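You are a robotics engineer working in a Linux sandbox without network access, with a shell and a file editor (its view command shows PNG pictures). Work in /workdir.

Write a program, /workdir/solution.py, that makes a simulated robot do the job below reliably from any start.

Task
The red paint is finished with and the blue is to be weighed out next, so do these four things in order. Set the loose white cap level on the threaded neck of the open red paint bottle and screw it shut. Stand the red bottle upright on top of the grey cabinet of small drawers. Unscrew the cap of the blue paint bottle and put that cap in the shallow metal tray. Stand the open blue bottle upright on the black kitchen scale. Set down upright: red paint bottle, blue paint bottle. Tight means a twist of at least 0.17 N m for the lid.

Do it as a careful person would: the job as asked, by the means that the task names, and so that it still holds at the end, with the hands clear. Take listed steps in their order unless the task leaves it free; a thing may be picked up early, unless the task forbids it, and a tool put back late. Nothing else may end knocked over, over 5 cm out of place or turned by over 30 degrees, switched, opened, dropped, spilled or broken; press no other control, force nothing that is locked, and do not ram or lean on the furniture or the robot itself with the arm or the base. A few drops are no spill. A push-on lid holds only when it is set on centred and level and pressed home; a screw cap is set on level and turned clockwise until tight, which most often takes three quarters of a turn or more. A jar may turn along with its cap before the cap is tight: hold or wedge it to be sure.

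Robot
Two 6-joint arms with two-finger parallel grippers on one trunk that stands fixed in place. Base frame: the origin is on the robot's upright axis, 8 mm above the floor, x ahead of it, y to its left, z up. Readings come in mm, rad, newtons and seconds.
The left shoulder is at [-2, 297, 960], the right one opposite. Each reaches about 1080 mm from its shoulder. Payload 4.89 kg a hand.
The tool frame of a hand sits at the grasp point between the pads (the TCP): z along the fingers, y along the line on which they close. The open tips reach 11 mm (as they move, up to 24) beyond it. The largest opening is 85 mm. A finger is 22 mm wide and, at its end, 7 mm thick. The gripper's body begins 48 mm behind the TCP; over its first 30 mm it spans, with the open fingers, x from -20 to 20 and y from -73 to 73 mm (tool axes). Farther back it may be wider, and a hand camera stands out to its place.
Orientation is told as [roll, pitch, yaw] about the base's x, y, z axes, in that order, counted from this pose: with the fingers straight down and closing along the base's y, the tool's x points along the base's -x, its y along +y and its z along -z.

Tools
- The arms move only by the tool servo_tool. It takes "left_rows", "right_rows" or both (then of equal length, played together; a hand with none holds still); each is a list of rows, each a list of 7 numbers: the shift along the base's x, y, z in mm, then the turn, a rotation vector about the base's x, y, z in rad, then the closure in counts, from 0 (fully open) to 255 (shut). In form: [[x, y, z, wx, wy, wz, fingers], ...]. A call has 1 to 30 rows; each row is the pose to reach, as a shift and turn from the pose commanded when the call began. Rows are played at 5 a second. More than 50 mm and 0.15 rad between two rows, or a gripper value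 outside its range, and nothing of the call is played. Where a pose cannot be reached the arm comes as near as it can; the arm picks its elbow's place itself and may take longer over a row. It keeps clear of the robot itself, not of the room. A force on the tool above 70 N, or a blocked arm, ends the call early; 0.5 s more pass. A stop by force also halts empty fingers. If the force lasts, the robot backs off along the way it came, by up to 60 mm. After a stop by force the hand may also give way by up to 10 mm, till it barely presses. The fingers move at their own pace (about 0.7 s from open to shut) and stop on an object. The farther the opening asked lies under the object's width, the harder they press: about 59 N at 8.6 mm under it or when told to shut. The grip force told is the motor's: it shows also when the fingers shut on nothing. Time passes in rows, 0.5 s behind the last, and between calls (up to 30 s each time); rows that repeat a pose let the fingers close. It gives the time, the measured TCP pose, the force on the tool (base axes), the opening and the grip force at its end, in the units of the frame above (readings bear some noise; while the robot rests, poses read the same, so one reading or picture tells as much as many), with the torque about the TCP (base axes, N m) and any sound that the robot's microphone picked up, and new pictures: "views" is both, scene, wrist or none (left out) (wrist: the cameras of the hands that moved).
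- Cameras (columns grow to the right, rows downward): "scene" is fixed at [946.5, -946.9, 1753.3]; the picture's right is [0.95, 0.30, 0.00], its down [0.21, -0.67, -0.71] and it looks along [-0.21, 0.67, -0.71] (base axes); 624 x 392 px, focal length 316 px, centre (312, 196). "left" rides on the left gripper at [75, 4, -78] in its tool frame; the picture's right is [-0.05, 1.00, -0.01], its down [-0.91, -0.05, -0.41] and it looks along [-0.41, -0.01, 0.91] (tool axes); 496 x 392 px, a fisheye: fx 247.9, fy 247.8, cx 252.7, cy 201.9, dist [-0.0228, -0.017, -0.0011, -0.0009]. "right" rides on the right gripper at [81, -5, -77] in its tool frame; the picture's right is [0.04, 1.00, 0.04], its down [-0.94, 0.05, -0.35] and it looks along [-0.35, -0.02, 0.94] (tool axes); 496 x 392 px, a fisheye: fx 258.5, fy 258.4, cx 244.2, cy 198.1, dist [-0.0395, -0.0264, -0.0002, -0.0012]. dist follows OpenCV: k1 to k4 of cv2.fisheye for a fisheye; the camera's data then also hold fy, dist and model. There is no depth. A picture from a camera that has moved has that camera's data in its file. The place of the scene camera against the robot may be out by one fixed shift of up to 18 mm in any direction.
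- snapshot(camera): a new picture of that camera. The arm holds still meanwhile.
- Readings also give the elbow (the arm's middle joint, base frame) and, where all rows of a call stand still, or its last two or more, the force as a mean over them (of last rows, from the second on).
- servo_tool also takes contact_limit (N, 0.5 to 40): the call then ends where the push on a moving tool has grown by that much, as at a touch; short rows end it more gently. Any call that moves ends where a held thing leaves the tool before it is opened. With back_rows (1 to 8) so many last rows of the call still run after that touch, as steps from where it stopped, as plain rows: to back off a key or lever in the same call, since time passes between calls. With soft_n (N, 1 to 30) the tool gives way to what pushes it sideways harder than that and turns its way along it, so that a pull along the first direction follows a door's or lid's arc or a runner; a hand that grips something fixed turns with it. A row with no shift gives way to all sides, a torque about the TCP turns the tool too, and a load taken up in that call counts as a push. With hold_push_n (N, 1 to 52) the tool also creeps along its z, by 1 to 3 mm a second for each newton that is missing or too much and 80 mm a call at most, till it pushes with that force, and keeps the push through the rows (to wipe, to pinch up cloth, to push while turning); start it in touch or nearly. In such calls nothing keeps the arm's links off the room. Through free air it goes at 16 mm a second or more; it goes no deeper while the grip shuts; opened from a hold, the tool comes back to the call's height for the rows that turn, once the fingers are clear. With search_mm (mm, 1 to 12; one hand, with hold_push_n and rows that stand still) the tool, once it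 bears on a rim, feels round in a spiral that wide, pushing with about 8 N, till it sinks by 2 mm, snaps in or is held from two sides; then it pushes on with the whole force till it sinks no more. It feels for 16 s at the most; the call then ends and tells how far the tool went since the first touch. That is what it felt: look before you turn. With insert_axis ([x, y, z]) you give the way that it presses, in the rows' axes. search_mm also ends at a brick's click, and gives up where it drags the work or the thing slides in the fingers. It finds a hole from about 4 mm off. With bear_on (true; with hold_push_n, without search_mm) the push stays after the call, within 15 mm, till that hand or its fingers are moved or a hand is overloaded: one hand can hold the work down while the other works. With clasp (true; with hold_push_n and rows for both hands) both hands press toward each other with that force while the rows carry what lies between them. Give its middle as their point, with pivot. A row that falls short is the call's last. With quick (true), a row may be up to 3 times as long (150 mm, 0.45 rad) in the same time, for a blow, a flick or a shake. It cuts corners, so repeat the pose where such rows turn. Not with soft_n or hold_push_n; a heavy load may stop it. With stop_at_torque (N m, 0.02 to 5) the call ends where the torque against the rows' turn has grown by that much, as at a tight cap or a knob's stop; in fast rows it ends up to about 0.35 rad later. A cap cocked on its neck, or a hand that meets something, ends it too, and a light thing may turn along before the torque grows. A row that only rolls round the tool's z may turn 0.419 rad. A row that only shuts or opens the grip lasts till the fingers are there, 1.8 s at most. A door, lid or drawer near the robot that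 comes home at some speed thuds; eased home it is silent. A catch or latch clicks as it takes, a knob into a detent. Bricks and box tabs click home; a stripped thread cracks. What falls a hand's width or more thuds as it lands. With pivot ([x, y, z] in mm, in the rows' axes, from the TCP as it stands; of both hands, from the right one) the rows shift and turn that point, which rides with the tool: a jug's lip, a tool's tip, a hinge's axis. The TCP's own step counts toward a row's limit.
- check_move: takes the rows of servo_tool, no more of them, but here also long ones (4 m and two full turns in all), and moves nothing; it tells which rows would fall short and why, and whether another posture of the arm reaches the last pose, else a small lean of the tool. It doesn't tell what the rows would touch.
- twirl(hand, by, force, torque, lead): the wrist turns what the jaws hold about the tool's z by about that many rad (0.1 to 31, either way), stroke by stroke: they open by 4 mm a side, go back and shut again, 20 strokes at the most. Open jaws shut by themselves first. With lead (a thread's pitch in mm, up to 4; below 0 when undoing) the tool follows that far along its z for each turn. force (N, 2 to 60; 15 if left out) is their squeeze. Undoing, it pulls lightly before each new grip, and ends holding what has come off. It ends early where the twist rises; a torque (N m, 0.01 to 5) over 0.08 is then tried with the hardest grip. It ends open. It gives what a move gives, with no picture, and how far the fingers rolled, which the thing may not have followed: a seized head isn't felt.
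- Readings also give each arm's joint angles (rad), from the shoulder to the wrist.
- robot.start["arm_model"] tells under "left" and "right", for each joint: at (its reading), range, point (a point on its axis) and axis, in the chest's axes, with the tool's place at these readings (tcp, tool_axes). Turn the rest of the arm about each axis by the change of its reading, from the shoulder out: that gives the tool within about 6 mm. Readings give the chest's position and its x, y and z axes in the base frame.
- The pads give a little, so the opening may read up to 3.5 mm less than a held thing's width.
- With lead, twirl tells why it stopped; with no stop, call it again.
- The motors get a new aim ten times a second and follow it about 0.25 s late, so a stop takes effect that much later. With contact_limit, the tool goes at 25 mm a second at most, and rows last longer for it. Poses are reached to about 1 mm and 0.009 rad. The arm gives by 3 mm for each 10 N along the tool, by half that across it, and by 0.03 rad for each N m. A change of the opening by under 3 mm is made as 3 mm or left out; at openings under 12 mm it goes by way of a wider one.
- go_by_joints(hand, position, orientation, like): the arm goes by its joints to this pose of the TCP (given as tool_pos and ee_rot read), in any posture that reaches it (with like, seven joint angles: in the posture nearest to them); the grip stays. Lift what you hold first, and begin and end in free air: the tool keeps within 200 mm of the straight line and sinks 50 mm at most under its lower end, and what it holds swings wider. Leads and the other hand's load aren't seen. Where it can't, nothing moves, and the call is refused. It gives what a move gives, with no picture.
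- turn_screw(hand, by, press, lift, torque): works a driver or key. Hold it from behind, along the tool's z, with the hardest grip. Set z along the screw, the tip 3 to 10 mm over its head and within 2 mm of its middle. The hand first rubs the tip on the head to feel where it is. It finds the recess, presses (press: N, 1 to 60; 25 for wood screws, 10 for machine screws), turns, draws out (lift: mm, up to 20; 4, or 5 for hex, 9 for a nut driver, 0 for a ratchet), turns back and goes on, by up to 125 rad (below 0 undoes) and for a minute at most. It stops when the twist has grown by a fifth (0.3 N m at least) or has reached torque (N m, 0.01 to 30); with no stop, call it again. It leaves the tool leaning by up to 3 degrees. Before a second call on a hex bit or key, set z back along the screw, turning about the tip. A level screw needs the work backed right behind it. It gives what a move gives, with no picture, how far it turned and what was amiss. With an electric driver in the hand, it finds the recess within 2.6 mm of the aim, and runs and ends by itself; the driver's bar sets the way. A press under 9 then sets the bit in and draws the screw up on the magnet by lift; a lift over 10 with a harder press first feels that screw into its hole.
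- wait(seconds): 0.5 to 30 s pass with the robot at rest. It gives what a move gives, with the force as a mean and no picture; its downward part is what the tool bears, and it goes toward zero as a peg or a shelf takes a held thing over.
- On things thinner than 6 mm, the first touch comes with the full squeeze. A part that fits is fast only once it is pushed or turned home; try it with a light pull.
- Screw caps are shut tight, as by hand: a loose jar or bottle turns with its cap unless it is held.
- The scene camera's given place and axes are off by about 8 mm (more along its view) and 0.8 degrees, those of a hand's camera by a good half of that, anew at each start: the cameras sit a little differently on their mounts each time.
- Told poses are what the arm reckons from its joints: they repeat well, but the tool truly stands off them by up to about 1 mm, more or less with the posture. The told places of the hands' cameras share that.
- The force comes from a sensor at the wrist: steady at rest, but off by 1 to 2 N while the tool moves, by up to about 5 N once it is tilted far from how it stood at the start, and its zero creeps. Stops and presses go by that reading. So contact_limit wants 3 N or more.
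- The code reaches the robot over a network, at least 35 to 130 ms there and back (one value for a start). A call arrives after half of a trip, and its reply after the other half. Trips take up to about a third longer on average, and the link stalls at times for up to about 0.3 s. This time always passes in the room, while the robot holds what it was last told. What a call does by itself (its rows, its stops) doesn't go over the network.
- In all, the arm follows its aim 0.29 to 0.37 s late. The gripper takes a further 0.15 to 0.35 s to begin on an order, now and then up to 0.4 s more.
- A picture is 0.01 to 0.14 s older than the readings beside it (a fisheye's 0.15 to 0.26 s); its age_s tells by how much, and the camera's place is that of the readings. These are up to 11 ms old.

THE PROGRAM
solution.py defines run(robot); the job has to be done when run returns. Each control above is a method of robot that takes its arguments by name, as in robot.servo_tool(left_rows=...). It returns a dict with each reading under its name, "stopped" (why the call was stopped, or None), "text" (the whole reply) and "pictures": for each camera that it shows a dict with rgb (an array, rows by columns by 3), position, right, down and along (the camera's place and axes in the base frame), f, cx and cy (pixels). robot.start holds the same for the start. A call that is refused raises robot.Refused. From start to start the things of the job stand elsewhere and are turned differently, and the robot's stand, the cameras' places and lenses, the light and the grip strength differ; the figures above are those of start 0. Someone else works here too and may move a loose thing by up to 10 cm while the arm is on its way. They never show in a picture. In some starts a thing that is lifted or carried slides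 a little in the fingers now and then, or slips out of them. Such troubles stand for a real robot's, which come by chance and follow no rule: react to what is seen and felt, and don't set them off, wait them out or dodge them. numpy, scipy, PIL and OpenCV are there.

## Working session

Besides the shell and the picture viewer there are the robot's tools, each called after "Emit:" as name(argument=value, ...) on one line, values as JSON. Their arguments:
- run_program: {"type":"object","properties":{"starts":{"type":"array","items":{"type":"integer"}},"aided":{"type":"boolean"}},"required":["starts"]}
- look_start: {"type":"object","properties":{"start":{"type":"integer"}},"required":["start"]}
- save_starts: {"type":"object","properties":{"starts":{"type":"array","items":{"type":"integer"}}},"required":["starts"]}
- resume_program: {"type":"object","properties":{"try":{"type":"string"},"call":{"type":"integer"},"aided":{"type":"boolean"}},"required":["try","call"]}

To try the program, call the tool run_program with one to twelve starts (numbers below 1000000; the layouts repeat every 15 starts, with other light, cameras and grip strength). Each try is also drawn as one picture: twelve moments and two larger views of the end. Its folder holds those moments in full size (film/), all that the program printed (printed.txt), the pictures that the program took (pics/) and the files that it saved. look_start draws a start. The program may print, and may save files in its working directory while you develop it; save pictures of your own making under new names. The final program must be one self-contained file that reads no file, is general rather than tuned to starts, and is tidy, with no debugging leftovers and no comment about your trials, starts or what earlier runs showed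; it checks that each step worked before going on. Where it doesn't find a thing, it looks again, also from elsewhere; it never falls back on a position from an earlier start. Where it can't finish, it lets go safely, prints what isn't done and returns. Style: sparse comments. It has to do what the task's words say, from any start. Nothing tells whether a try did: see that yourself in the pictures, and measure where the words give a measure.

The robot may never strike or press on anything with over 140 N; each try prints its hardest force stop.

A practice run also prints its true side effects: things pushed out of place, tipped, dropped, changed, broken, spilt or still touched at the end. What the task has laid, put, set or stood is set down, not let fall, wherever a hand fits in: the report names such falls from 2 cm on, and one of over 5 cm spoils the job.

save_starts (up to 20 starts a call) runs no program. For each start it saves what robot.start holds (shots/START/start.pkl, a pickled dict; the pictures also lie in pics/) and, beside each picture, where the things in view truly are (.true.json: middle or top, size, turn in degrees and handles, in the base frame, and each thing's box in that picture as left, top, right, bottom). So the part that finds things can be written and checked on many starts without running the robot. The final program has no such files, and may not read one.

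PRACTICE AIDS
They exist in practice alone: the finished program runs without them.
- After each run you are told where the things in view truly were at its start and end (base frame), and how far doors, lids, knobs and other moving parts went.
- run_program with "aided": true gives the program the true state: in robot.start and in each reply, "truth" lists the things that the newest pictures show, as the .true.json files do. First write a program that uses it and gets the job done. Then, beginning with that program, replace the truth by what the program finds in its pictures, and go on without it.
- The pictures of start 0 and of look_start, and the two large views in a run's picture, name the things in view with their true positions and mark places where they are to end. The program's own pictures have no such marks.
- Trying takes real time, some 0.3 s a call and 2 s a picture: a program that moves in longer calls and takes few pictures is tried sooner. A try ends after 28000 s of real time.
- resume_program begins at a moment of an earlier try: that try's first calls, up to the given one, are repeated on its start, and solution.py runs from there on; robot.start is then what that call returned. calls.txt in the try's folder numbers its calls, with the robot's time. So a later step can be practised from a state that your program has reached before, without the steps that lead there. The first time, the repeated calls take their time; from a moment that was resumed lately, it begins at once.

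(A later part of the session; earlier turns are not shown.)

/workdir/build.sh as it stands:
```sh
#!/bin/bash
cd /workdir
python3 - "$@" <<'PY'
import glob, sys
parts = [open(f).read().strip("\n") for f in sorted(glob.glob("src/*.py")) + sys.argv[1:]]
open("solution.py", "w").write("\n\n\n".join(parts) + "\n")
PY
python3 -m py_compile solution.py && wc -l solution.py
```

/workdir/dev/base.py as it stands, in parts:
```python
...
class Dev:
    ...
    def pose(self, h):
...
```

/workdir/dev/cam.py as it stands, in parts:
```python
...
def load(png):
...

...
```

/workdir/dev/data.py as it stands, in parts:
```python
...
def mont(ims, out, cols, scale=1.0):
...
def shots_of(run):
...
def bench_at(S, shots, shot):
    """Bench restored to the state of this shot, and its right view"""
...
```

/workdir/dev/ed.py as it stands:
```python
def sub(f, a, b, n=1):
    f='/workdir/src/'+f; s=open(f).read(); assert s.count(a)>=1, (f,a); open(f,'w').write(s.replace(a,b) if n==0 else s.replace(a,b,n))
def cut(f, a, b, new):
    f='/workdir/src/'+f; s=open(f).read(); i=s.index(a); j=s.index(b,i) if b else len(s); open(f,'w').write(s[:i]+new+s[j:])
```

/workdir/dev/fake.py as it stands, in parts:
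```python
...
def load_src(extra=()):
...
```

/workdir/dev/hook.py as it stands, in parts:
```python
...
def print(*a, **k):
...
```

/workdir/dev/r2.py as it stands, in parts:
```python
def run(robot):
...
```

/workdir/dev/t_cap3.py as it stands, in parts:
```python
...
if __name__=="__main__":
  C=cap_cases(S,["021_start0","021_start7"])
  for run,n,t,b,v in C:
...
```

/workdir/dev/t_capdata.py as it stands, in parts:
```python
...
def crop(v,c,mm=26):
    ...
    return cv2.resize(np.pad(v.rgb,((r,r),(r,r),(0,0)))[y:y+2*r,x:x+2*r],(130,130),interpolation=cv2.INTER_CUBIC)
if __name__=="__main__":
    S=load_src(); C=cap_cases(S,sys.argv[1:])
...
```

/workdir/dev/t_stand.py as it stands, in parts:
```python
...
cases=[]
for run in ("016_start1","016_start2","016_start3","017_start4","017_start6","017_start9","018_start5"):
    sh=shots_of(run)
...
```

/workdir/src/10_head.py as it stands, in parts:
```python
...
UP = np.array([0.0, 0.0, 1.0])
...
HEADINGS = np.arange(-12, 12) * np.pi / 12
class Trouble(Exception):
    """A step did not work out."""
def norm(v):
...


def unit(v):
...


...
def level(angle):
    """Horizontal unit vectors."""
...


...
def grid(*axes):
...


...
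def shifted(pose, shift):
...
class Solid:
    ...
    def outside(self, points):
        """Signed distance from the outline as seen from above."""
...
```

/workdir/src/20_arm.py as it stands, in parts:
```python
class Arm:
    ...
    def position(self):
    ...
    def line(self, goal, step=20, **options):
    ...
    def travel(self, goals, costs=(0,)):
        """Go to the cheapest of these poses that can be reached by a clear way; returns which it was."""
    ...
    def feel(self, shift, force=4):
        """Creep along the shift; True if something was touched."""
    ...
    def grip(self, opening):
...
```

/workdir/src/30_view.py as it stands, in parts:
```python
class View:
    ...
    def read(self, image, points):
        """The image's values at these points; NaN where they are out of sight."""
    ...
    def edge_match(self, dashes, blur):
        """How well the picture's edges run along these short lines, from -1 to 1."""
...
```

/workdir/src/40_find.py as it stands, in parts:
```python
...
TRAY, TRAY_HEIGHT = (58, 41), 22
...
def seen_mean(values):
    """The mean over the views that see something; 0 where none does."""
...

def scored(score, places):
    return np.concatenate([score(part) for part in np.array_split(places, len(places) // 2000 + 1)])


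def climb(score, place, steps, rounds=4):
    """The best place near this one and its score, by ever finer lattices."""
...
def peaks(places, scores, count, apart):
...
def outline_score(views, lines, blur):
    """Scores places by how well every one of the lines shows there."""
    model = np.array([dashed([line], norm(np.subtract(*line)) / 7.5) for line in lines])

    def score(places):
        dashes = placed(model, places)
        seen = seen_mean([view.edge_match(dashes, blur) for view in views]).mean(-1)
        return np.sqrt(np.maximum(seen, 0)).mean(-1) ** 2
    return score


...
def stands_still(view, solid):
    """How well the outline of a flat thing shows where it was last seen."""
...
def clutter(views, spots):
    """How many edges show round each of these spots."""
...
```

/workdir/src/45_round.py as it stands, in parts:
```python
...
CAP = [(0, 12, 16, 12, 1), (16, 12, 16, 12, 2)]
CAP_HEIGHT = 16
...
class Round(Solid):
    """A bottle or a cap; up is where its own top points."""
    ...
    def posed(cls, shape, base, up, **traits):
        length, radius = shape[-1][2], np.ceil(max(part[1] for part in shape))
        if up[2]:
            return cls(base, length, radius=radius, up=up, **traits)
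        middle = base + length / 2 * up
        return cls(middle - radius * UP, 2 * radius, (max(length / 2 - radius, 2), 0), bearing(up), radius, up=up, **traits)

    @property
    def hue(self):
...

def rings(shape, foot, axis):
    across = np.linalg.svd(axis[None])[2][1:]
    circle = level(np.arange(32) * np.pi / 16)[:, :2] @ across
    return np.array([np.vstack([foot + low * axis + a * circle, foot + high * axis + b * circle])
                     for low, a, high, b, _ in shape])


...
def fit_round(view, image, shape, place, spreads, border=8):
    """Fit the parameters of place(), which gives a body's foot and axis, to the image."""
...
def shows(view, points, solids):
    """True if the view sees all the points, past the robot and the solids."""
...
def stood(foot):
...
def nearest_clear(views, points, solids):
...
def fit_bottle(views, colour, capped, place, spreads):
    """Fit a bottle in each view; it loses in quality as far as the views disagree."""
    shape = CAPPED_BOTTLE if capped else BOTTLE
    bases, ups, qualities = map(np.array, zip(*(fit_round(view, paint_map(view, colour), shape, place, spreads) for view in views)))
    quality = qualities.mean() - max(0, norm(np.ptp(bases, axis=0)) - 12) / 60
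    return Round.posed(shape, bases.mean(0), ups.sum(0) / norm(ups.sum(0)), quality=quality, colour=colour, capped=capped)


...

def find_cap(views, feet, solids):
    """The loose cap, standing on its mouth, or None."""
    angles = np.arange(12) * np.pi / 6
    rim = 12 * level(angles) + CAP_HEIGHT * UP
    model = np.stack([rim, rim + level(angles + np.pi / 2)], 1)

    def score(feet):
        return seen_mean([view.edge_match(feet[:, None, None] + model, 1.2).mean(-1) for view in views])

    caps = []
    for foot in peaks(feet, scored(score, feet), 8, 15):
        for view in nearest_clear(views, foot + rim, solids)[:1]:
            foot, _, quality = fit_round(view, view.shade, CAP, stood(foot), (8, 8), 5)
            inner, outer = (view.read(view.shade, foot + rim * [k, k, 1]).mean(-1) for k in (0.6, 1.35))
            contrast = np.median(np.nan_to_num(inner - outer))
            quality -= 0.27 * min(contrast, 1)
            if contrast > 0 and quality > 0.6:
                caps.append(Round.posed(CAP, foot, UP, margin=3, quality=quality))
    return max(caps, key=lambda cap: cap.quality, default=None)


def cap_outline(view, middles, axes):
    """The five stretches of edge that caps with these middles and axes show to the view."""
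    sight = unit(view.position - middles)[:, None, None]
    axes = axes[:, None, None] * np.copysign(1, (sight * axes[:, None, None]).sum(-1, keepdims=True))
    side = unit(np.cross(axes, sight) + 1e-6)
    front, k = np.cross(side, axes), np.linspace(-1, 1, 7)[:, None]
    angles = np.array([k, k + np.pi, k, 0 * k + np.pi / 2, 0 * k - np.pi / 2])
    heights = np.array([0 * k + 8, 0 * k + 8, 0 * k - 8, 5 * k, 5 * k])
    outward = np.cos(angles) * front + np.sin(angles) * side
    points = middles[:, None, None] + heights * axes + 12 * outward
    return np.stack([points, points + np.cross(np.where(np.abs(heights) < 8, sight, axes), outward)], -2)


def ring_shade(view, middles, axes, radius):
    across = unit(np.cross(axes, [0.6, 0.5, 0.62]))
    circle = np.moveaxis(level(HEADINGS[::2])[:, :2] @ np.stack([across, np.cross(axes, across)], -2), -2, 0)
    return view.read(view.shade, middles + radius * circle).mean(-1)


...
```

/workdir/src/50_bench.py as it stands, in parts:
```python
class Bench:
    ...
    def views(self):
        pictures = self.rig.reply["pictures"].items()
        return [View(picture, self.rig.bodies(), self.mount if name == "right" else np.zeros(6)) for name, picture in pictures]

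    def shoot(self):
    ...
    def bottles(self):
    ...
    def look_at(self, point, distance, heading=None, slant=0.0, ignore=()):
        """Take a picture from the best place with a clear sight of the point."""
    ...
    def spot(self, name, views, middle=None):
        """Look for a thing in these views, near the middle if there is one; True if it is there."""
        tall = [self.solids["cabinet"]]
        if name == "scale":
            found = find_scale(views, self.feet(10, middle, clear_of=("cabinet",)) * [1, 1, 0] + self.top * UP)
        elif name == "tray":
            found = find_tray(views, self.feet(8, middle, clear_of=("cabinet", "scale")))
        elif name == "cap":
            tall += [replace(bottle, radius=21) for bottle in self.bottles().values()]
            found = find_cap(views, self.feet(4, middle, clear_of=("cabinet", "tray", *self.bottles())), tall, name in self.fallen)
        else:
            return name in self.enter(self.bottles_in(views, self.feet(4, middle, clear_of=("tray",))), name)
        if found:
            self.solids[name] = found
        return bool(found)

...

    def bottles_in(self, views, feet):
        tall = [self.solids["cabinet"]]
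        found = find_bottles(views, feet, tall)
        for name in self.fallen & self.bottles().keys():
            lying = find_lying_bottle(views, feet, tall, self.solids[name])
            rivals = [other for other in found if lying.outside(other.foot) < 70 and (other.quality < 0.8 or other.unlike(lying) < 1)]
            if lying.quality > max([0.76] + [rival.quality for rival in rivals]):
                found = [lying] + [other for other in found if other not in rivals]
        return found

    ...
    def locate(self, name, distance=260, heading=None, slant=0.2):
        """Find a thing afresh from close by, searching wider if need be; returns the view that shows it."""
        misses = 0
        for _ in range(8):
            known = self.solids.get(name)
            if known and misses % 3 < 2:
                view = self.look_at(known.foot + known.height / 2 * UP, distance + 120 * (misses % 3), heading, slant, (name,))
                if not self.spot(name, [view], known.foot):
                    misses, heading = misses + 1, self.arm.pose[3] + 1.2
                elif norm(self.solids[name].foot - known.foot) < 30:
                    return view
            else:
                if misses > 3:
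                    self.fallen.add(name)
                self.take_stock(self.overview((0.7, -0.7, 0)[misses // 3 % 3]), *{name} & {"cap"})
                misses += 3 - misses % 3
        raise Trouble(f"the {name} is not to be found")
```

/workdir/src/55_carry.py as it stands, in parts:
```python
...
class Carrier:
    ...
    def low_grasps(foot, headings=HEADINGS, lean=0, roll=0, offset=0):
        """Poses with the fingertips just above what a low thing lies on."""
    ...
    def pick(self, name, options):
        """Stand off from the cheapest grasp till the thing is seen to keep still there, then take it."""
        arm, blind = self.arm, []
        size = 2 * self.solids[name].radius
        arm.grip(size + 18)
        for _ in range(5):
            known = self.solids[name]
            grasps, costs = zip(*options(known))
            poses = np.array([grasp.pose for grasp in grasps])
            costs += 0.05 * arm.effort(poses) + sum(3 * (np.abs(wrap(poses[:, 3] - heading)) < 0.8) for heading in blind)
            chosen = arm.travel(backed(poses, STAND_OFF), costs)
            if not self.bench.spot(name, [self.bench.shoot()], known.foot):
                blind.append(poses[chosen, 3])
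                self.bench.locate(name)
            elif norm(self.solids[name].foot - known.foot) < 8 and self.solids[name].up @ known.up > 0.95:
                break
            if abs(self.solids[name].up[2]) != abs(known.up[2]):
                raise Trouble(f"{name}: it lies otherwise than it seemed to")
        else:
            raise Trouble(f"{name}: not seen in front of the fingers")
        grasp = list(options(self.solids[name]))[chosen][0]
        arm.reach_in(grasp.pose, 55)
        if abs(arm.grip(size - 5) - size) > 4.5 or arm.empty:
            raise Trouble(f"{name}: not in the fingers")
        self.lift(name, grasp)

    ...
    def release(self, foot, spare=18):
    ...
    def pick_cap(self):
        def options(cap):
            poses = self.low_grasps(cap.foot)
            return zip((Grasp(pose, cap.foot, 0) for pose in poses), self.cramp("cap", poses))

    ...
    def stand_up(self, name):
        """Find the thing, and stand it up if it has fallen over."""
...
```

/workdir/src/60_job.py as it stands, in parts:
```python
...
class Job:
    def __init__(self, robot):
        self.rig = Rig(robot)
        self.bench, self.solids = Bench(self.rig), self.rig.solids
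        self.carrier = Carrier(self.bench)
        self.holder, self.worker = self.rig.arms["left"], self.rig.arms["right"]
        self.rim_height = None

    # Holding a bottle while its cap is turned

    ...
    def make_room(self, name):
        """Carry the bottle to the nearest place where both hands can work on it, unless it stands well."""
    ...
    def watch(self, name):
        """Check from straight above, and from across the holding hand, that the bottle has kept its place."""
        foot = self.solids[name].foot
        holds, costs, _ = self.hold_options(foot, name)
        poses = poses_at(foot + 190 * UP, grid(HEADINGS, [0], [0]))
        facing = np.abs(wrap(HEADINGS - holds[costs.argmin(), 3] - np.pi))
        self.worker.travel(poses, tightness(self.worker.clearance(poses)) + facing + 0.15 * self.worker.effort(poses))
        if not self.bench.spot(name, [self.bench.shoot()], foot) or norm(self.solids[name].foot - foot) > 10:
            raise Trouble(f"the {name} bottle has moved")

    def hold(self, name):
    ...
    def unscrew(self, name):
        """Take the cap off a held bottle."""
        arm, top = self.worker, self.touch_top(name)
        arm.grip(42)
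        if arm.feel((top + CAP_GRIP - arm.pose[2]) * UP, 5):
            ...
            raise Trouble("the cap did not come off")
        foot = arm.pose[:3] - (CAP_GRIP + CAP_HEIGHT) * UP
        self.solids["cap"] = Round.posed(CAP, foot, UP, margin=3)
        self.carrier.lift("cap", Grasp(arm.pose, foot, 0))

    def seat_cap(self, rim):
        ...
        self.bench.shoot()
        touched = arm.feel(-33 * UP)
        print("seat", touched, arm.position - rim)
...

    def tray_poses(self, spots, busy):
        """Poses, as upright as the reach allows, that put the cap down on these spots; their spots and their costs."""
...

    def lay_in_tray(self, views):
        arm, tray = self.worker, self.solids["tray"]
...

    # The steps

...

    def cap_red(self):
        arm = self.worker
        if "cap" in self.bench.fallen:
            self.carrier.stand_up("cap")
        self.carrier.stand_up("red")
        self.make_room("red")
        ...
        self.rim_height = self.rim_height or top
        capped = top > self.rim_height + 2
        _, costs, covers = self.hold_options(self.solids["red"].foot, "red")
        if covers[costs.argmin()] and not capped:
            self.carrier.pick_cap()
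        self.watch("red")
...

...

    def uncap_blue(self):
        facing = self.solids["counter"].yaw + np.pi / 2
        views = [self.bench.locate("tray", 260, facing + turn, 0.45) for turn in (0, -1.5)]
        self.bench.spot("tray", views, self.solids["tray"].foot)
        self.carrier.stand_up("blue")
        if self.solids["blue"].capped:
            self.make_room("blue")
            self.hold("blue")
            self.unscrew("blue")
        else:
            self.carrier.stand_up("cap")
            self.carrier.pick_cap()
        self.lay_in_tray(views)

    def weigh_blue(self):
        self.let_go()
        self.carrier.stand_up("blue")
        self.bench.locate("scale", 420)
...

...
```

```bash
cd /workdir/dev && cat > t_cap5.py <<'EOF'
from t_capdata import *
S=load_src()
rows=pickle.load(open("/workdir/tmp/caprows.pkl","rb"))
miss=[r for r in rows if r[0] and r[1]==0]; print(len(miss),[(r[8][2:],r[9]) for r in miss])
seen=set(); ims=[]; cache={}
def at(run,n):
    sh=cache.setdefault(run,None) or shots_of(run); cache[run]=sh
    s=next(x for x in sh if x["n"]==n); b,v=bench_at(S,sh,s); return sh,s,b,v
for r in miss[::max(1,len(miss)//10)][:10]:
    sh,s,b,v=at(r[8],r[9]); c=next(x for x in sh if x["n"]>=r[9] and "cap" in x["solids"])["solids"]["cap"]["foot"]+[0,0,8]
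    ims.append(crop(v,c,40))
for grp in ([r for r in rows if not r[0] and r[6]>12],[r for r in rows if not r[0] and r[6]<12]):
    for r in sorted(grp,key=lambda r:-r[1]-r[3])[:10]:
        sh,s,b,v=at(r[8],r[9]); ims.append(crop(v,r[10][:3],40))
mont(ims,"/workdir/tmp/m.png",10)
EOF
python3 t_cap5.py
```

```text
22 [('6_start1', 5), ('6_start1', 11), ('6_start2', 51), ('6_start2', 55), ('6_start2', 59), ('6_start2', 63), ('6_start3', 5), ('6_start3', 11), ('6_start3', 56), ('6_start3', 68), ('6_start3', 78), ('6_start3', 88), ('6_start3', 98), ('7_start4', 5), ('7_start6', 5), ('7_start6', 40), ('7_start9', 5), ('8_start5', 17), ('1_start0', 5), ('1_start0', 17), ('1_start0', 78), ('1_start7', 72)]
```

View /workdir/tmp/m.png

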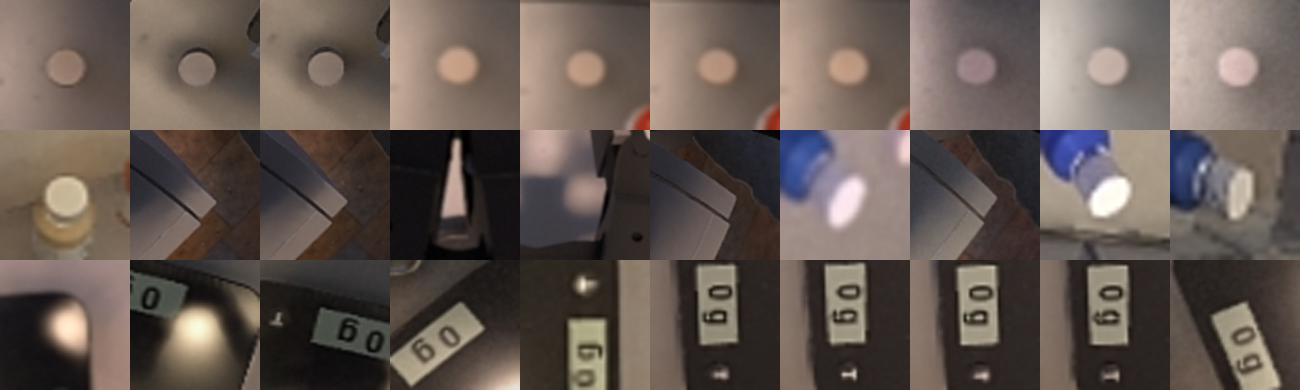

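```bash
cd /workdir/dev && python3 - <<'EOF'
from ed import *
cut('45_round.py','def find_cap(','def cap_outline(','''def round_spots(views, feet, radius, height, blur):
    """The feet above which a small ring shows best."""
    rim = radius * level(HEADINGS[::2]) + height * UP
    model = np.stack([rim, rim + level(HEADINGS[::2] + np.pi / 2)], 1)

    def score(feet):
        return seen_mean([view.edge_match(feet[:, None, None] + model, blur).mean(-1) for view in views])

    return peaks(feet, scored(score, feet), 10, 18)


def ring_shade(view, middle, axis, radius):
    return view.read(view.shade, middle + radius * circle(axis)).mean(-1)


def find_cap(views, feet, solids):
    """The loose cap, standing on its mouth, or None."""
    caps = []
    for spot in round_spots(views, feet, 12, CAP_HEIGHT, 1.2):
        for view in nearest_clear(views, spot + CAP_HEIGHT * UP + 12 * circle(UP), solids)[:1]:
            foot, _, quality = fit_round(view, view.shade, CAP, stood(spot), (8, 8), 5)
            inner, outer = (ring_shade(view, foot + CAP_HEIGHT * UP, UP, radius) for radius in (7, 16))
            contrast = np.median(np.nan_to_num(inner - outer))
            quality -= 0.27 * min(contrast, 1)
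            if contrast > 0 and quality > 0.6:
                caps.append(Round.posed(CAP, foot, UP, margin=3, quality=quality))
    return max(caps, key=lambda cap: cap.quality, default=None)


''')
cut('45_round.py','def ring_shade(view, middles',None,'''def cap_score(views, lying, blur):
    def score(places):
        axes = level(places[:, 3]) if lying else np.tile(UP, (len(places), 1))
        return evenly(seen_mean([view.edge_match(cap_outline(view, places[:, :3], axes), blur) for view in views]))
    return score


def find_fallen_cap(views, feet, solids, known):
    """The loose cap, whichever way it lies, or None. Its mouth shows as a bright rim round a darker inside."""
    caps, nearest = [], min(norm(feet - view.position).min() for view in views)
    for spot in round_spots(views, feet, 11, 13, np.clip(600 / nearest, 1.3, 4)):
        clear = nearest_clear(views, spot + 12 * UP + 12 * circle(UP), solids)
        for lying, yaw in [(False, 0), *product([True], HEADINGS[:12:3])] if clear else []:
            place, _ = climb(cap_score(clear, lying, 1.5), np.r_[spot + (12 if lying else 8) * UP, yaw], (3, 3, 0, 0), 1)
            place, quality = climb(cap_score(clear, lying, 0.7), place, (1.5, 1.5, 0, 0.15 * lying))
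            middle, sight = place[:3], unit(clear[0].position - place[:3])
            axis = level(place[3]) * np.copysign(1, level(place[3]) @ sight) if lying else UP
            body, ground = (ring_shade(clear[0], middle, sight, radius) for radius in (7, 16))
            rim, inside = (ring_shade(clear[0], middle + 8 * axis, axis, radius) for radius in (10.6, 7.5))
            hollow = np.mean(rim - inside)
            mouth_faces_us = hollow > 0.1 if axis @ sight > 0.35 else axis @ known.up < 0
            if quality > 0.27 and hollow > -0.2 and max(body.max(), rim.max()) > np.median(ground):
                up = -axis if mouth_faces_us else axis
                caps.append(Round.posed(CAP, middle - 8 * up, up, margin=3, quality=quality))
    return max(caps, key=lambda cap: cap.quality - min(0.1, norm(cap.foot - known.foot) / 1000), default=None)
''')
sub('45_round.py','''def rings(shape, foot, axis):
    across = np.linalg.svd(axis[None])[2][1:]
    circle = level(np.arange(32) * np.pi / 16)[:, :2] @ across
    return np.array([np.vstack([foot + low * axis + a * circle, foot + high * axis + b * circle])
                     for low, a, high, b, _ in shape])
''','''def circle(axis):
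    return level(np.arange(32) * np.pi / 16)[:, :2] @ np.linalg.svd(axis[None])[2][1:]


def rings(shape, foot, axis):
    ring = circle(axis)
    return np.array([np.vstack([foot + low * axis + a * ring, foot + high * axis + b * ring]) for low, a, high, b, _ in shape])
''')
sub('45_round.py','''        if up[2]:
            return cls(base, length, radius=radius, up=up, **traits)
        middle = base + length / 2 * up
''','''        middle = base + length / 2 * up
        if up[2]:
            return cls(middle - length / 2 * UP, length, radius=radius, up=up, **traits)
''')
sub('45_round.py','ups.sum(0) / norm(ups.sum(0))','unit(ups.sum(0))')
sub('40_find.py','''        seen = seen_mean([view.edge_match(dashes, blur) for view in views]).mean(-1)
        return np.sqrt(np.maximum(seen, 0)).mean(-1) ** 2
''','''        return evenly(seen_mean([view.edge_match(dashes, blur) for view in views]))
''')
sub('40_find.py','def scored(','''def evenly(matches):
    """A mean over lines and their dashes that is high only if every line shows."""
    return np.sqrt(np.maximum(matches.mean(-1), 0)).mean(-1) ** 2


def scored(''')
sub('40_find.py','''    """Scores places by how well every one of the lines shows there."""
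''','')
sub('50_bench.py','''        tall = [self.solids["cabinet"]]
        if name == "scale":''','''        if name == "scale":''')
cut('50_bench.py','''            tall += [replace(bottle''','''        else:
            return name in''','''            found = self.cap_in(views, self.feet(4, middle, clear_of=("cabinet", "tray", *self.bottles())))
''')
sub('50_bench.py','    def bottles_in(','''    def cap_in(self, views, feet):
        tall = [self.solids["cabinet"], *(replace(bottle, radius=22, height=bottle.height + 4) for bottle in self.bottles().values())]
        if "cap" not in self.fallen:
            return find_cap(views, feet, tall)
        scale = self.solids["scale"]
        display = replace(scale, foot=scale.at([0, -86, 0]), half=(40, 22))
        feet = feet[(display.outside(feet) > 0) & (self.solids["counter"].outside(feet) < -20)]
        return find_fallen_cap(views, feet, tall, self.solids["cap"])

    def bottles_in(''')
EOF
cat > t_cap4.py <<'EOF'
from t_capdata import *
from multiprocessing import Pool
import warnings,time; warnings.simplefilter("ignore")
S=load_src(); UP=S.UP; norm=S.norm; level=S.level
def job(run):
    rows=[]; sh=shots_of(run)
    if "left" not in sh[0]["start"]["pictures"]: return rows
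    last=next(x for x in sh if "scale" in x["solids"] and "blue" in x["solids"] and "cap" in x["solids"])
    for s in sh:
        if "counter" not in s["solids"] or s["carried"]: continue
        b,v=bench_at(S,sh,s)
        if "blue" not in b.solids:
            b2,_=bench_at(S,sh,last); b.solids.update(b2.solids)
        lids=[t for t in s["reply"].get("truth",[]) if t["name"]=="lid" and t["centre"][2]<840 and b.solids["tray"].outside(np.array(t["centre"]))>0]
        if not lids and "cap" in b.solids: lids=[dict(centre=b.solids["cap"].foot+8*UP,tilt=0)]
        b.solids.setdefault("cap",S.Round(np.zeros(3),16))
        tall=[b.solids["cabinet"]]+[S.replace(x,radius=21) for x in b.bottles().values()]
        vis=bool(lids) and S.shows(v,lids[0]["centre"]+20*level(np.arange(6.)),tall) and norm(v.position-lids[0]["centre"])<520
        for fallen in (0,1):
            b.fallen={"cap"} if fallen else set()
            c=b.cap_in([v], b.feet(4,None,clear_of=("cabinet","tray",*b.bottles())))
            ok=c and lids and norm((c.foot-lids[0]["centre"])[:2])<14
            tilt=c and round(np.degrees(np.arccos(c.up[2])))
            res="ok" if ok and abs(tilt-lids[0]["tilt"])<10 else "state" if ok else ("false+miss" if vis else "false") if c else "miss" if vis else "none"
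            if fallen or not lids or lids[0]["tilt"]<10: rows.append((fallen,res,run[2:],s["n"],c and (c.foot.round().tolist(),tilt,round(float(c.quality),2))))
    return rows
if __name__=="__main__":
    with Pool(2) as p: rows=sum(p.map(job,[r.split("/")[-2] for r in sorted(glob.glob("/workdir/runs/0*/shots.pkl"))],1),[])
    from collections import Counter
    print(Counter(r[:2] for r in rows))
    for r in rows:
        if r[1] not in("ok","none"): print(*r)
EOF
export OMP_NUM_THREADS=1; time python3 t_cap4.py 2>&1 | grep -v Warn | head -70
```

```text
Counter({(1, 'ok'): 182, (0, 'ok'): 165, (0, 'none'): 94, (1, 'none'): 84, (1, 'false'): 31, (0, 'false'): 19, (1, 'miss'): 8, (0, 'false+miss'): 2, (0, 'miss'): 1})
0 false 6_start1 84 ([939.0, -281.0, 818.0], 0, 0.69)
1 false 6_start1 84 ([1034.0, -399.0, 818.0], 90, 0.29)
1 false 6_start2 11 ([733.0, -794.0, 798.0], 180, 0.29)
1 false 6_start2 61 ([330.0, -294.0, 805.0], 90, 0.3)
1 false 6_start2 135 ([520.0, -826.0, 823.0], 90, 0.27)
1 false 6_start2 140 ([513.0, -833.0, 823.0], 90, 0.37)
1 false 6_start2 144 ([724.0, -836.0, 805.0], 0, 0.29)
0 false 6_start2 186 ([518.0, -776.0, 823.0], 0, 0.71)
1 false 6_start2 186 ([435.0, -796.0, 823.0], 0, 0.64)
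0 false 6_start2 190 ([755.0, -800.0, 805.0], 0, 0.72)
1 false 6_start2 190 ([482.0, -709.0, 823.0], 0, 0.55)
0 false 6_start3 9 ([944.0, -419.0, 797.0], 0, 0.65)
1 false 6_start3 9 ([989.0, -359.0, 797.0], 90, 0.29)
0 false 6_start3 60 ([942.0, -424.0, 807.0], 0, 0.64)
1 false 6_start3 60 ([986.0, -366.0, 807.0], 90, 0.29)
0 false 6_start3 72 ([942.0, -424.0, 807.0], 0, 0.64)
1 false 6_start3 72 ([986.0, -366.0, 807.0], 90, 0.29)
0 false 6_start3 82 ([942.0, -424.0, 807.0], 0, 0.64)
1 false 6_start3 82 ([986.0, -366.0, 807.0], 90, 0.29)
0 false 6_start3 92 ([942.0, -424.0, 807.0], 0, 0.64)
1 false 6_start3 92 ([986.0, -366.0, 807.0], 90, 0.28)
0 false 6_start3 102 ([942.0, -424.0, 807.0], 0, 0.64)
1 false 6_start3 102 ([990.0, -371.0, 807.0], 90, 0.29)
0 false 7_start4 9 ([892.0, -511.0, 812.0], 0, 0.62)
1 false 7_start4 71 ([936.0, -468.0, 815.0], 90, 0.29)
0 false 7_start4 81 ([1188.0, -487.0, 797.0], 0, 0.7)
0 false 7_start4 91 ([1189.0, -488.0, 797.0], 0, 0.73)
0 false 7_start4 125 ([873.0, -431.0, 815.0], 0, 0.6)
1 false 7_start4 125 ([870.0, -422.0, 815.0], 0, 0.36)
1 false 7_start6 9 ([965.0, -349.0, 806.0], 90, 0.27)
1 miss 7_start6 13 None
1 false 7_start6 82 ([967.0, -338.0, 808.0], 90, 0.28)
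1 false 7_start6 89 ([940.0, -410.0, 790.0], 180, 0.28)
0 false 7_start6 94 ([515.0, -47.0, 790.0], 0, 0.62)
1 false 7_start6 127 ([762.0, -313.0, 790.0], 90, 0.35)
0 false 7_start6 129 ([920.0, -390.0, 808.0], 0, 0.65)
1 false 7_start6 142 ([795.0, -361.0, 790.0], 90, 0.29)
0 false 7_start9 9 ([987.0, -482.0, 823.0], 0, 0.63)
1 false 7_start9 9 ([1033.0, -427.0, 823.0], 90, 0.3)
1 miss 7_start9 32 None
0 false 7_start9 134 ([876.0, -398.0, 825.0], 0, 0.75)
1 false 7_start9 134 ([870.0, -398.0, 825.0], 0, 0.42)
1 false 8_start5 9 ([347.0, -916.0, 819.0], 90, 0.41)
1 false 8_start5 25 ([642.0, -950.0, 806.0], 0, 0.34)
1 false 8_start5 82 ([677.0, -1129.0, 806.0], 0, 0.28)
1 false 8_start5 92 ([502.0, -974.0, 824.0], 90, 0.31)
0 false 8_start5 97 ([406.0, -957.0, 824.0], 0, 0.67)
0 miss 8_start5 137 None
1 miss 8_start5 137 None
1 false 8_start5 151 ([500.0, -980.0, 824.0], 90, 0.27)
1 false 8_start5 153 ([356.0, -926.0, 824.0], 90, 0.44)
0 false 8_start5 155 ([443.0, -939.0, 824.0], 0, 0.73)
1 false 8_start5 155 ([496.0, -982.0, 824.0], 90, 0.36)
1 false 8_start5 168 ([366.0, -980.0, 824.0], 90, 0.53)
0 false+miss 1_start0 34 ([1029.0, -148.0, 793.0], 0, 0.75)
1 miss 1_start0 34 None
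1 miss 1_start0 53 None
1 miss 1_start0 84 None
1 miss 1_start0 97 None
0 false+miss 1_start7 27 ([617.0, -1144.0, 804.0], 0, 0.62)
1 miss 1_start7 76 None
real	1m32.975s
user	2m53.038s
sys	0m1.180s
```

```bash
cd /workdir/dev && cat > t_cap6.py <<'EOF'
from t_capdata import *
S=load_src(); UP=S.UP; norm=S.norm
for run,n in (("021_start0",53),("021_start0",97),("021_start7",76),("017_start6",13),("017_start9",32)):
    sh=shots_of(run); s=next(x for x in sh if x["n"]==n); b,v=bench_at(S,sh,s)
    t=[t for t in s["reply"].get("truth",[]) if t["name"]=="lid" and t["centre"][2]<840]
    c=np.array(t[0]["centre"]) if t else b.solids["cap"].foot
    feet=b.feet(4,c,clear_of=("cabinet","tray",*b.bottles())); near=norm(feet-v.position).min()
    tall = [b.solids["cabinet"], *(S.replace(x, radius=22, height=x.height + 4) for x in b.bottles().values())]
    for blur in (1.5,2.5,4):
        sp=np.array(S.round_spots([v],feet,11,13,blur)); d=norm((sp-c)[:,:2]); print(run,n,round(near),blur,"rank",d.argmin(),d.min().round(1),len(S.nearest_clear([v],sp[d.argmin()]+12*UP+12*S.circle(UP),tall)))
    b.fallen={"cap"}; print(b.cap_in([v],feet))
EOF
python3 t_cap6.py | cut -c1-200
```

```text
021_start0 53 134 1.5 rank 0 5.1 1
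021_start0 53 134 2.5 rank 0 5.1 1
021_start0 53 134 4 rank 0 5.1 1
Round(foot=array([519.71, -32.71, 792.9 ]), height=np.int64(24), half=(2, 0), yaw=np.float64(-2.8999444901923446), radius=np.int64(12), margin=3, hollow=False, up=array([-0.97, -0.24,  0.  ]), quality
021_start0 97 134 1.5 rank 0 5.6 1
021_start0 97 134 2.5 rank 0 5.6 1
021_start0 97 134 4 rank 0 1.6 1
Round(foot=array([518.56, -31.95, 792.9 ]), height=np.int64(24), half=(2, 0), yaw=np.float64(1.3082963267948964), radius=np.int64(12), margin=3, hollow=False, up=array([ 0.26,  0.97, -0.  ]), quality=
021_start7 76 114 1.5 rank 1 7.6 1
021_start7 76 114 2.5 rank 1 7.6 1
021_start7 76 114 4 rank 1 7.6 1
Round(foot=array([ 448.03, -492.12,  804.  ]), height=np.int64(24), half=(2, 0), yaw=np.float64(-1.3645463267948967), radius=np.int64(12), margin=3, hollow=False, up=array([ 0.2 , -0.98,  0.  ]), qual
017_start6 13 211 1.5 rank 0 4.5 1
017_start6 13 211 2.5 rank 0 4.5 1
017_start6 13 211 4 rank 0 4.5 1
Round(foot=array([479.75,  25.16, 787.5 ]), height=16, half=(0.0, 0.0), yaw=0.0, radius=np.int64(12), margin=3, hollow=False, up=array([0., 0., 1.]), quality=np.float64(0.3653518031436999), colour=0, 
017_start9 32 204 1.5 rank 1 1.8 1
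017_start9 32 204 2.5 rank 1 5.3 1
017_start9 32 204 4 rank 2 1.8 1
Round(foot=array([560.6 , -64.17, 806.83]), height=16, half=(0.0, 0.0), yaw=0.0, radius=np.int64(12), margin=3, hollow=False, up=array([0., 0., 1.]), quality=np.float64(0.4383868931984325), colour=0, 
```

```bash
cd /workdir/dev && python3 - <<'EOF'
from ed import *
sub('45_round.py','''            if quality > 0.27 and hollow > -0.2 and max(body.max(), rim.max()) > np.median(ground):
''','''            contrast = max(body.max(), rim.max()) - np.median(ground)
            quality -= 0.12 * min(contrast, 1.3)
            if quality > 0.24 and hollow > -0.2 and contrast > 0:
''')
sub('50_bench.py','''        if "cap" not in self.fallen:
            return find_cap(views, feet, tall)
        scale = self.solids["scale"]
''','''        if "cap" not in self.fallen:
            return find_cap(views, feet[feet[:, 2] < self.top + 1], tall)
        scale = self.solids["scale"]
''')
cut('50_bench.py','''                view = self.look_at(known.foot''','''            else:
                if misses > 3''','''                point, views = known.foot + known.height / 2 * UP, []
                for turn in range(1 + (name in self.fallen)):
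                    heading = self.arm.pose[3] + 1.4 if turn or misses else heading
                    views.append(self.look_at(point, distance + 120 * (misses % 3), heading, slant + 0.3 * turn, (name,)))
                if not self.spot(name, views, known.foot):
                    misses += 1
                elif norm(self.solids[name].foot - known.foot) < 30:
                    return views[-1]
''')
sub('55_carry.py','''            poses = self.low_grasps(cap.foot)
''','''            poses = self.low_grasps(cap.foot, HEADINGS if cap.up[2] else cap.yaw + HEADINGS[::12])
''')
sub('55_carry.py','arm.grip(size - 5) - size','arm.grip(0.76 * size) - size')
sub('60_job.py','''        if "cap" in self.bench.fallen:
            self.carrier.stand_up("cap")
        self.carrier.stand_up("red")''','''        self.carrier.stand_up("red")''')
sub('60_job.py','''        capped = top > self.rim_height + 2
''','''        capped = top > self.rim_height + 2
        if not capped and "cap" in self.bench.fallen:
            self.carrier.stand_up("cap")
''')
sub('60_job.py','''        self.solids["cap"] = Round.posed(CAP, foot, UP, margin=3)
''','''        self.solids["cap"] = Round.posed(CAP, foot, UP, margin=3)
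        self.bench.fallen.discard("cap")
''')
cut('60_job.py','    def lay_in_tray(','    # The steps','''    def view_tray(self):
        facing = self.solids["counter"].yaw + np.pi / 2
        views = [self.bench.locate("tray", 260, facing + turn, 0.45) for turn in (0, -1.5)]
        self.bench.spot("tray", views, self.solids["tray"].foot)
        return views

    def lay_in_tray(self):
        arm, tray, views = self.worker, self.solids["tray"], self.tray_before
        spots = tray.at(grid(np.arange(-36, 37, 12), np.arange(-18, 19, 12), [3]))
        least, usual = np.percentile(clutter(views, spots), [0, 50])
        for allowed in (6, 6, 15):
            poses, places, costs = self.tray_poses(spots, lambda spots: (clutter(views, spots) - least) / (usual - least))
            chosen = arm.travel(shifted(poses, 45 * UP), costs)
            if stands_still(self.bench.shoot(), tray) < 0.12:
                raise Trouble("the tray has moved")
            if not arm.feel(-55 * UP):
                raise Trouble("the tray was not felt")
            print("tray at", arm.position[2] - poses[chosen, 2], arm.pose[3:])
            if arm.position[2] < poses[chosen, 2] + allowed:
                self.carrier.release(places[chosen], 7)
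            arm.line(shifted(poses[chosen], 45 * UP))
            if not self.rig.carried:
                return
            spots = spots[norm(spots - places[chosen]) > 18]
        raise Trouble("the cap does not go down into the tray")

    def cap_in_tray(self):
        """True if a cap shows in the tray where none showed before."""
        views = self.view_tray()
        spots = self.solids["tray"].at(grid(*[np.arange(10 - half, half - 9, 3) for half in TRAY], [2]))
        growth = clutter(views, spots) - clutter(self.tray_before, spots)
        cap = find_fallen_cap(views, spots[growth > np.percentile(growth, 75)], [], self.solids["cap"])
        print("in tray", cap and (cap.foot, cap.up, cap.quality), self.solids["cap"].foot)
        return bool(cap)

''')
cut('60_job.py','    def uncap_blue(','    def weigh_blue','''    def uncap_blue(self):
        if "cap" in self.solids and self.cap_in_tray():
            return
        self.tray_before = self.view_tray()
        if "cap" in self.solids:
            self.bench.locate("cap")
            self.carrier.pick_cap()
        else:
            self.carrier.stand_up("blue")
            self.make_room("blue")
            self.hold("blue")
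            self.unscrew("blue")
        self.lay_in_tray()
        if not self.cap_in_tray():
            print("NOT SEEN IN TRAY: x")

''')
sub('60_job.py','''        self.rim_height = None
''','''        self.rim_height = None
        self.tray_before = []
''')
sub('60_job.py','''        self.bench.shoot()
        touched =''','''        touched =''')
EOF
grep -n "def cap_red" -A34 ../src/60_job.py
```

```text
196:    def cap_red(self):
197-        arm = self.worker
198-        self.carrier.stand_up("red")
199-        self.make_room("red")
200-        top = self.touch_top("red")
201-        self.rim_height = self.rim_height or top
202-        capped = top > self.rim_height + 2
203-        if not capped and "cap" in self.bench.fallen:
204-            self.carrier.stand_up("cap")
205-        _, costs, covers = self.hold_options(self.solids["red"].foot, "red")
206-        if covers[costs.argmin()] and not capped:
207-            self.carrier.pick_cap()
208-        self.watch("red")
209-        self.hold("red")
210-        if capped:
211-            self.unscrew("red")
212-        elif not self.rig.carried:
213-            self.carrier.pick_cap()
214-        self.seat_cap(np.r_[self.solids["red"].foot[:2], self.rim_height])
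215-        outcome = self.twirl(12, 0.32)
216-        arm.grip(42)
217-        arm.line(shifted(arm.pose, 30 * UP))
218-        proud = self.touch_top("red") - self.rim_height
219-        print("top over rim", proud, self.rim_height - self.bench.top)
220-        arm.line(shifted(arm.pose, 40 * UP))
221-        if "rose to the torque" not in outcome or not 2 < proud < 5.2:
222-            raise Trouble("the cap is not screwed home")
223-
224-    def shelve_red(self):
225-        cabinet = self.solids["cabinet"]
226-        self.let_go()
227-        self.carrier.stand_up("red")
228-        if cabinet.outside(self.solids["red"].foot) > -30:
229-            self.carrier.move_bottle("red", cabinet.at(grid([0, -50, 50, -100, 100], [-10], [cabinet.height])))
230-
```

```bash
cd /workdir/dev && python3 - <<'EOF'
from ed import *
sub('60_job.py','''        if "cap" in self.solids and self.cap_in_tray():''','''        if "cap" in self.bench.fallen and self.cap_in_tray():''')
EOF
cd .. && ./build.sh dev/hook.py
```

```text
1679 solution.py
```

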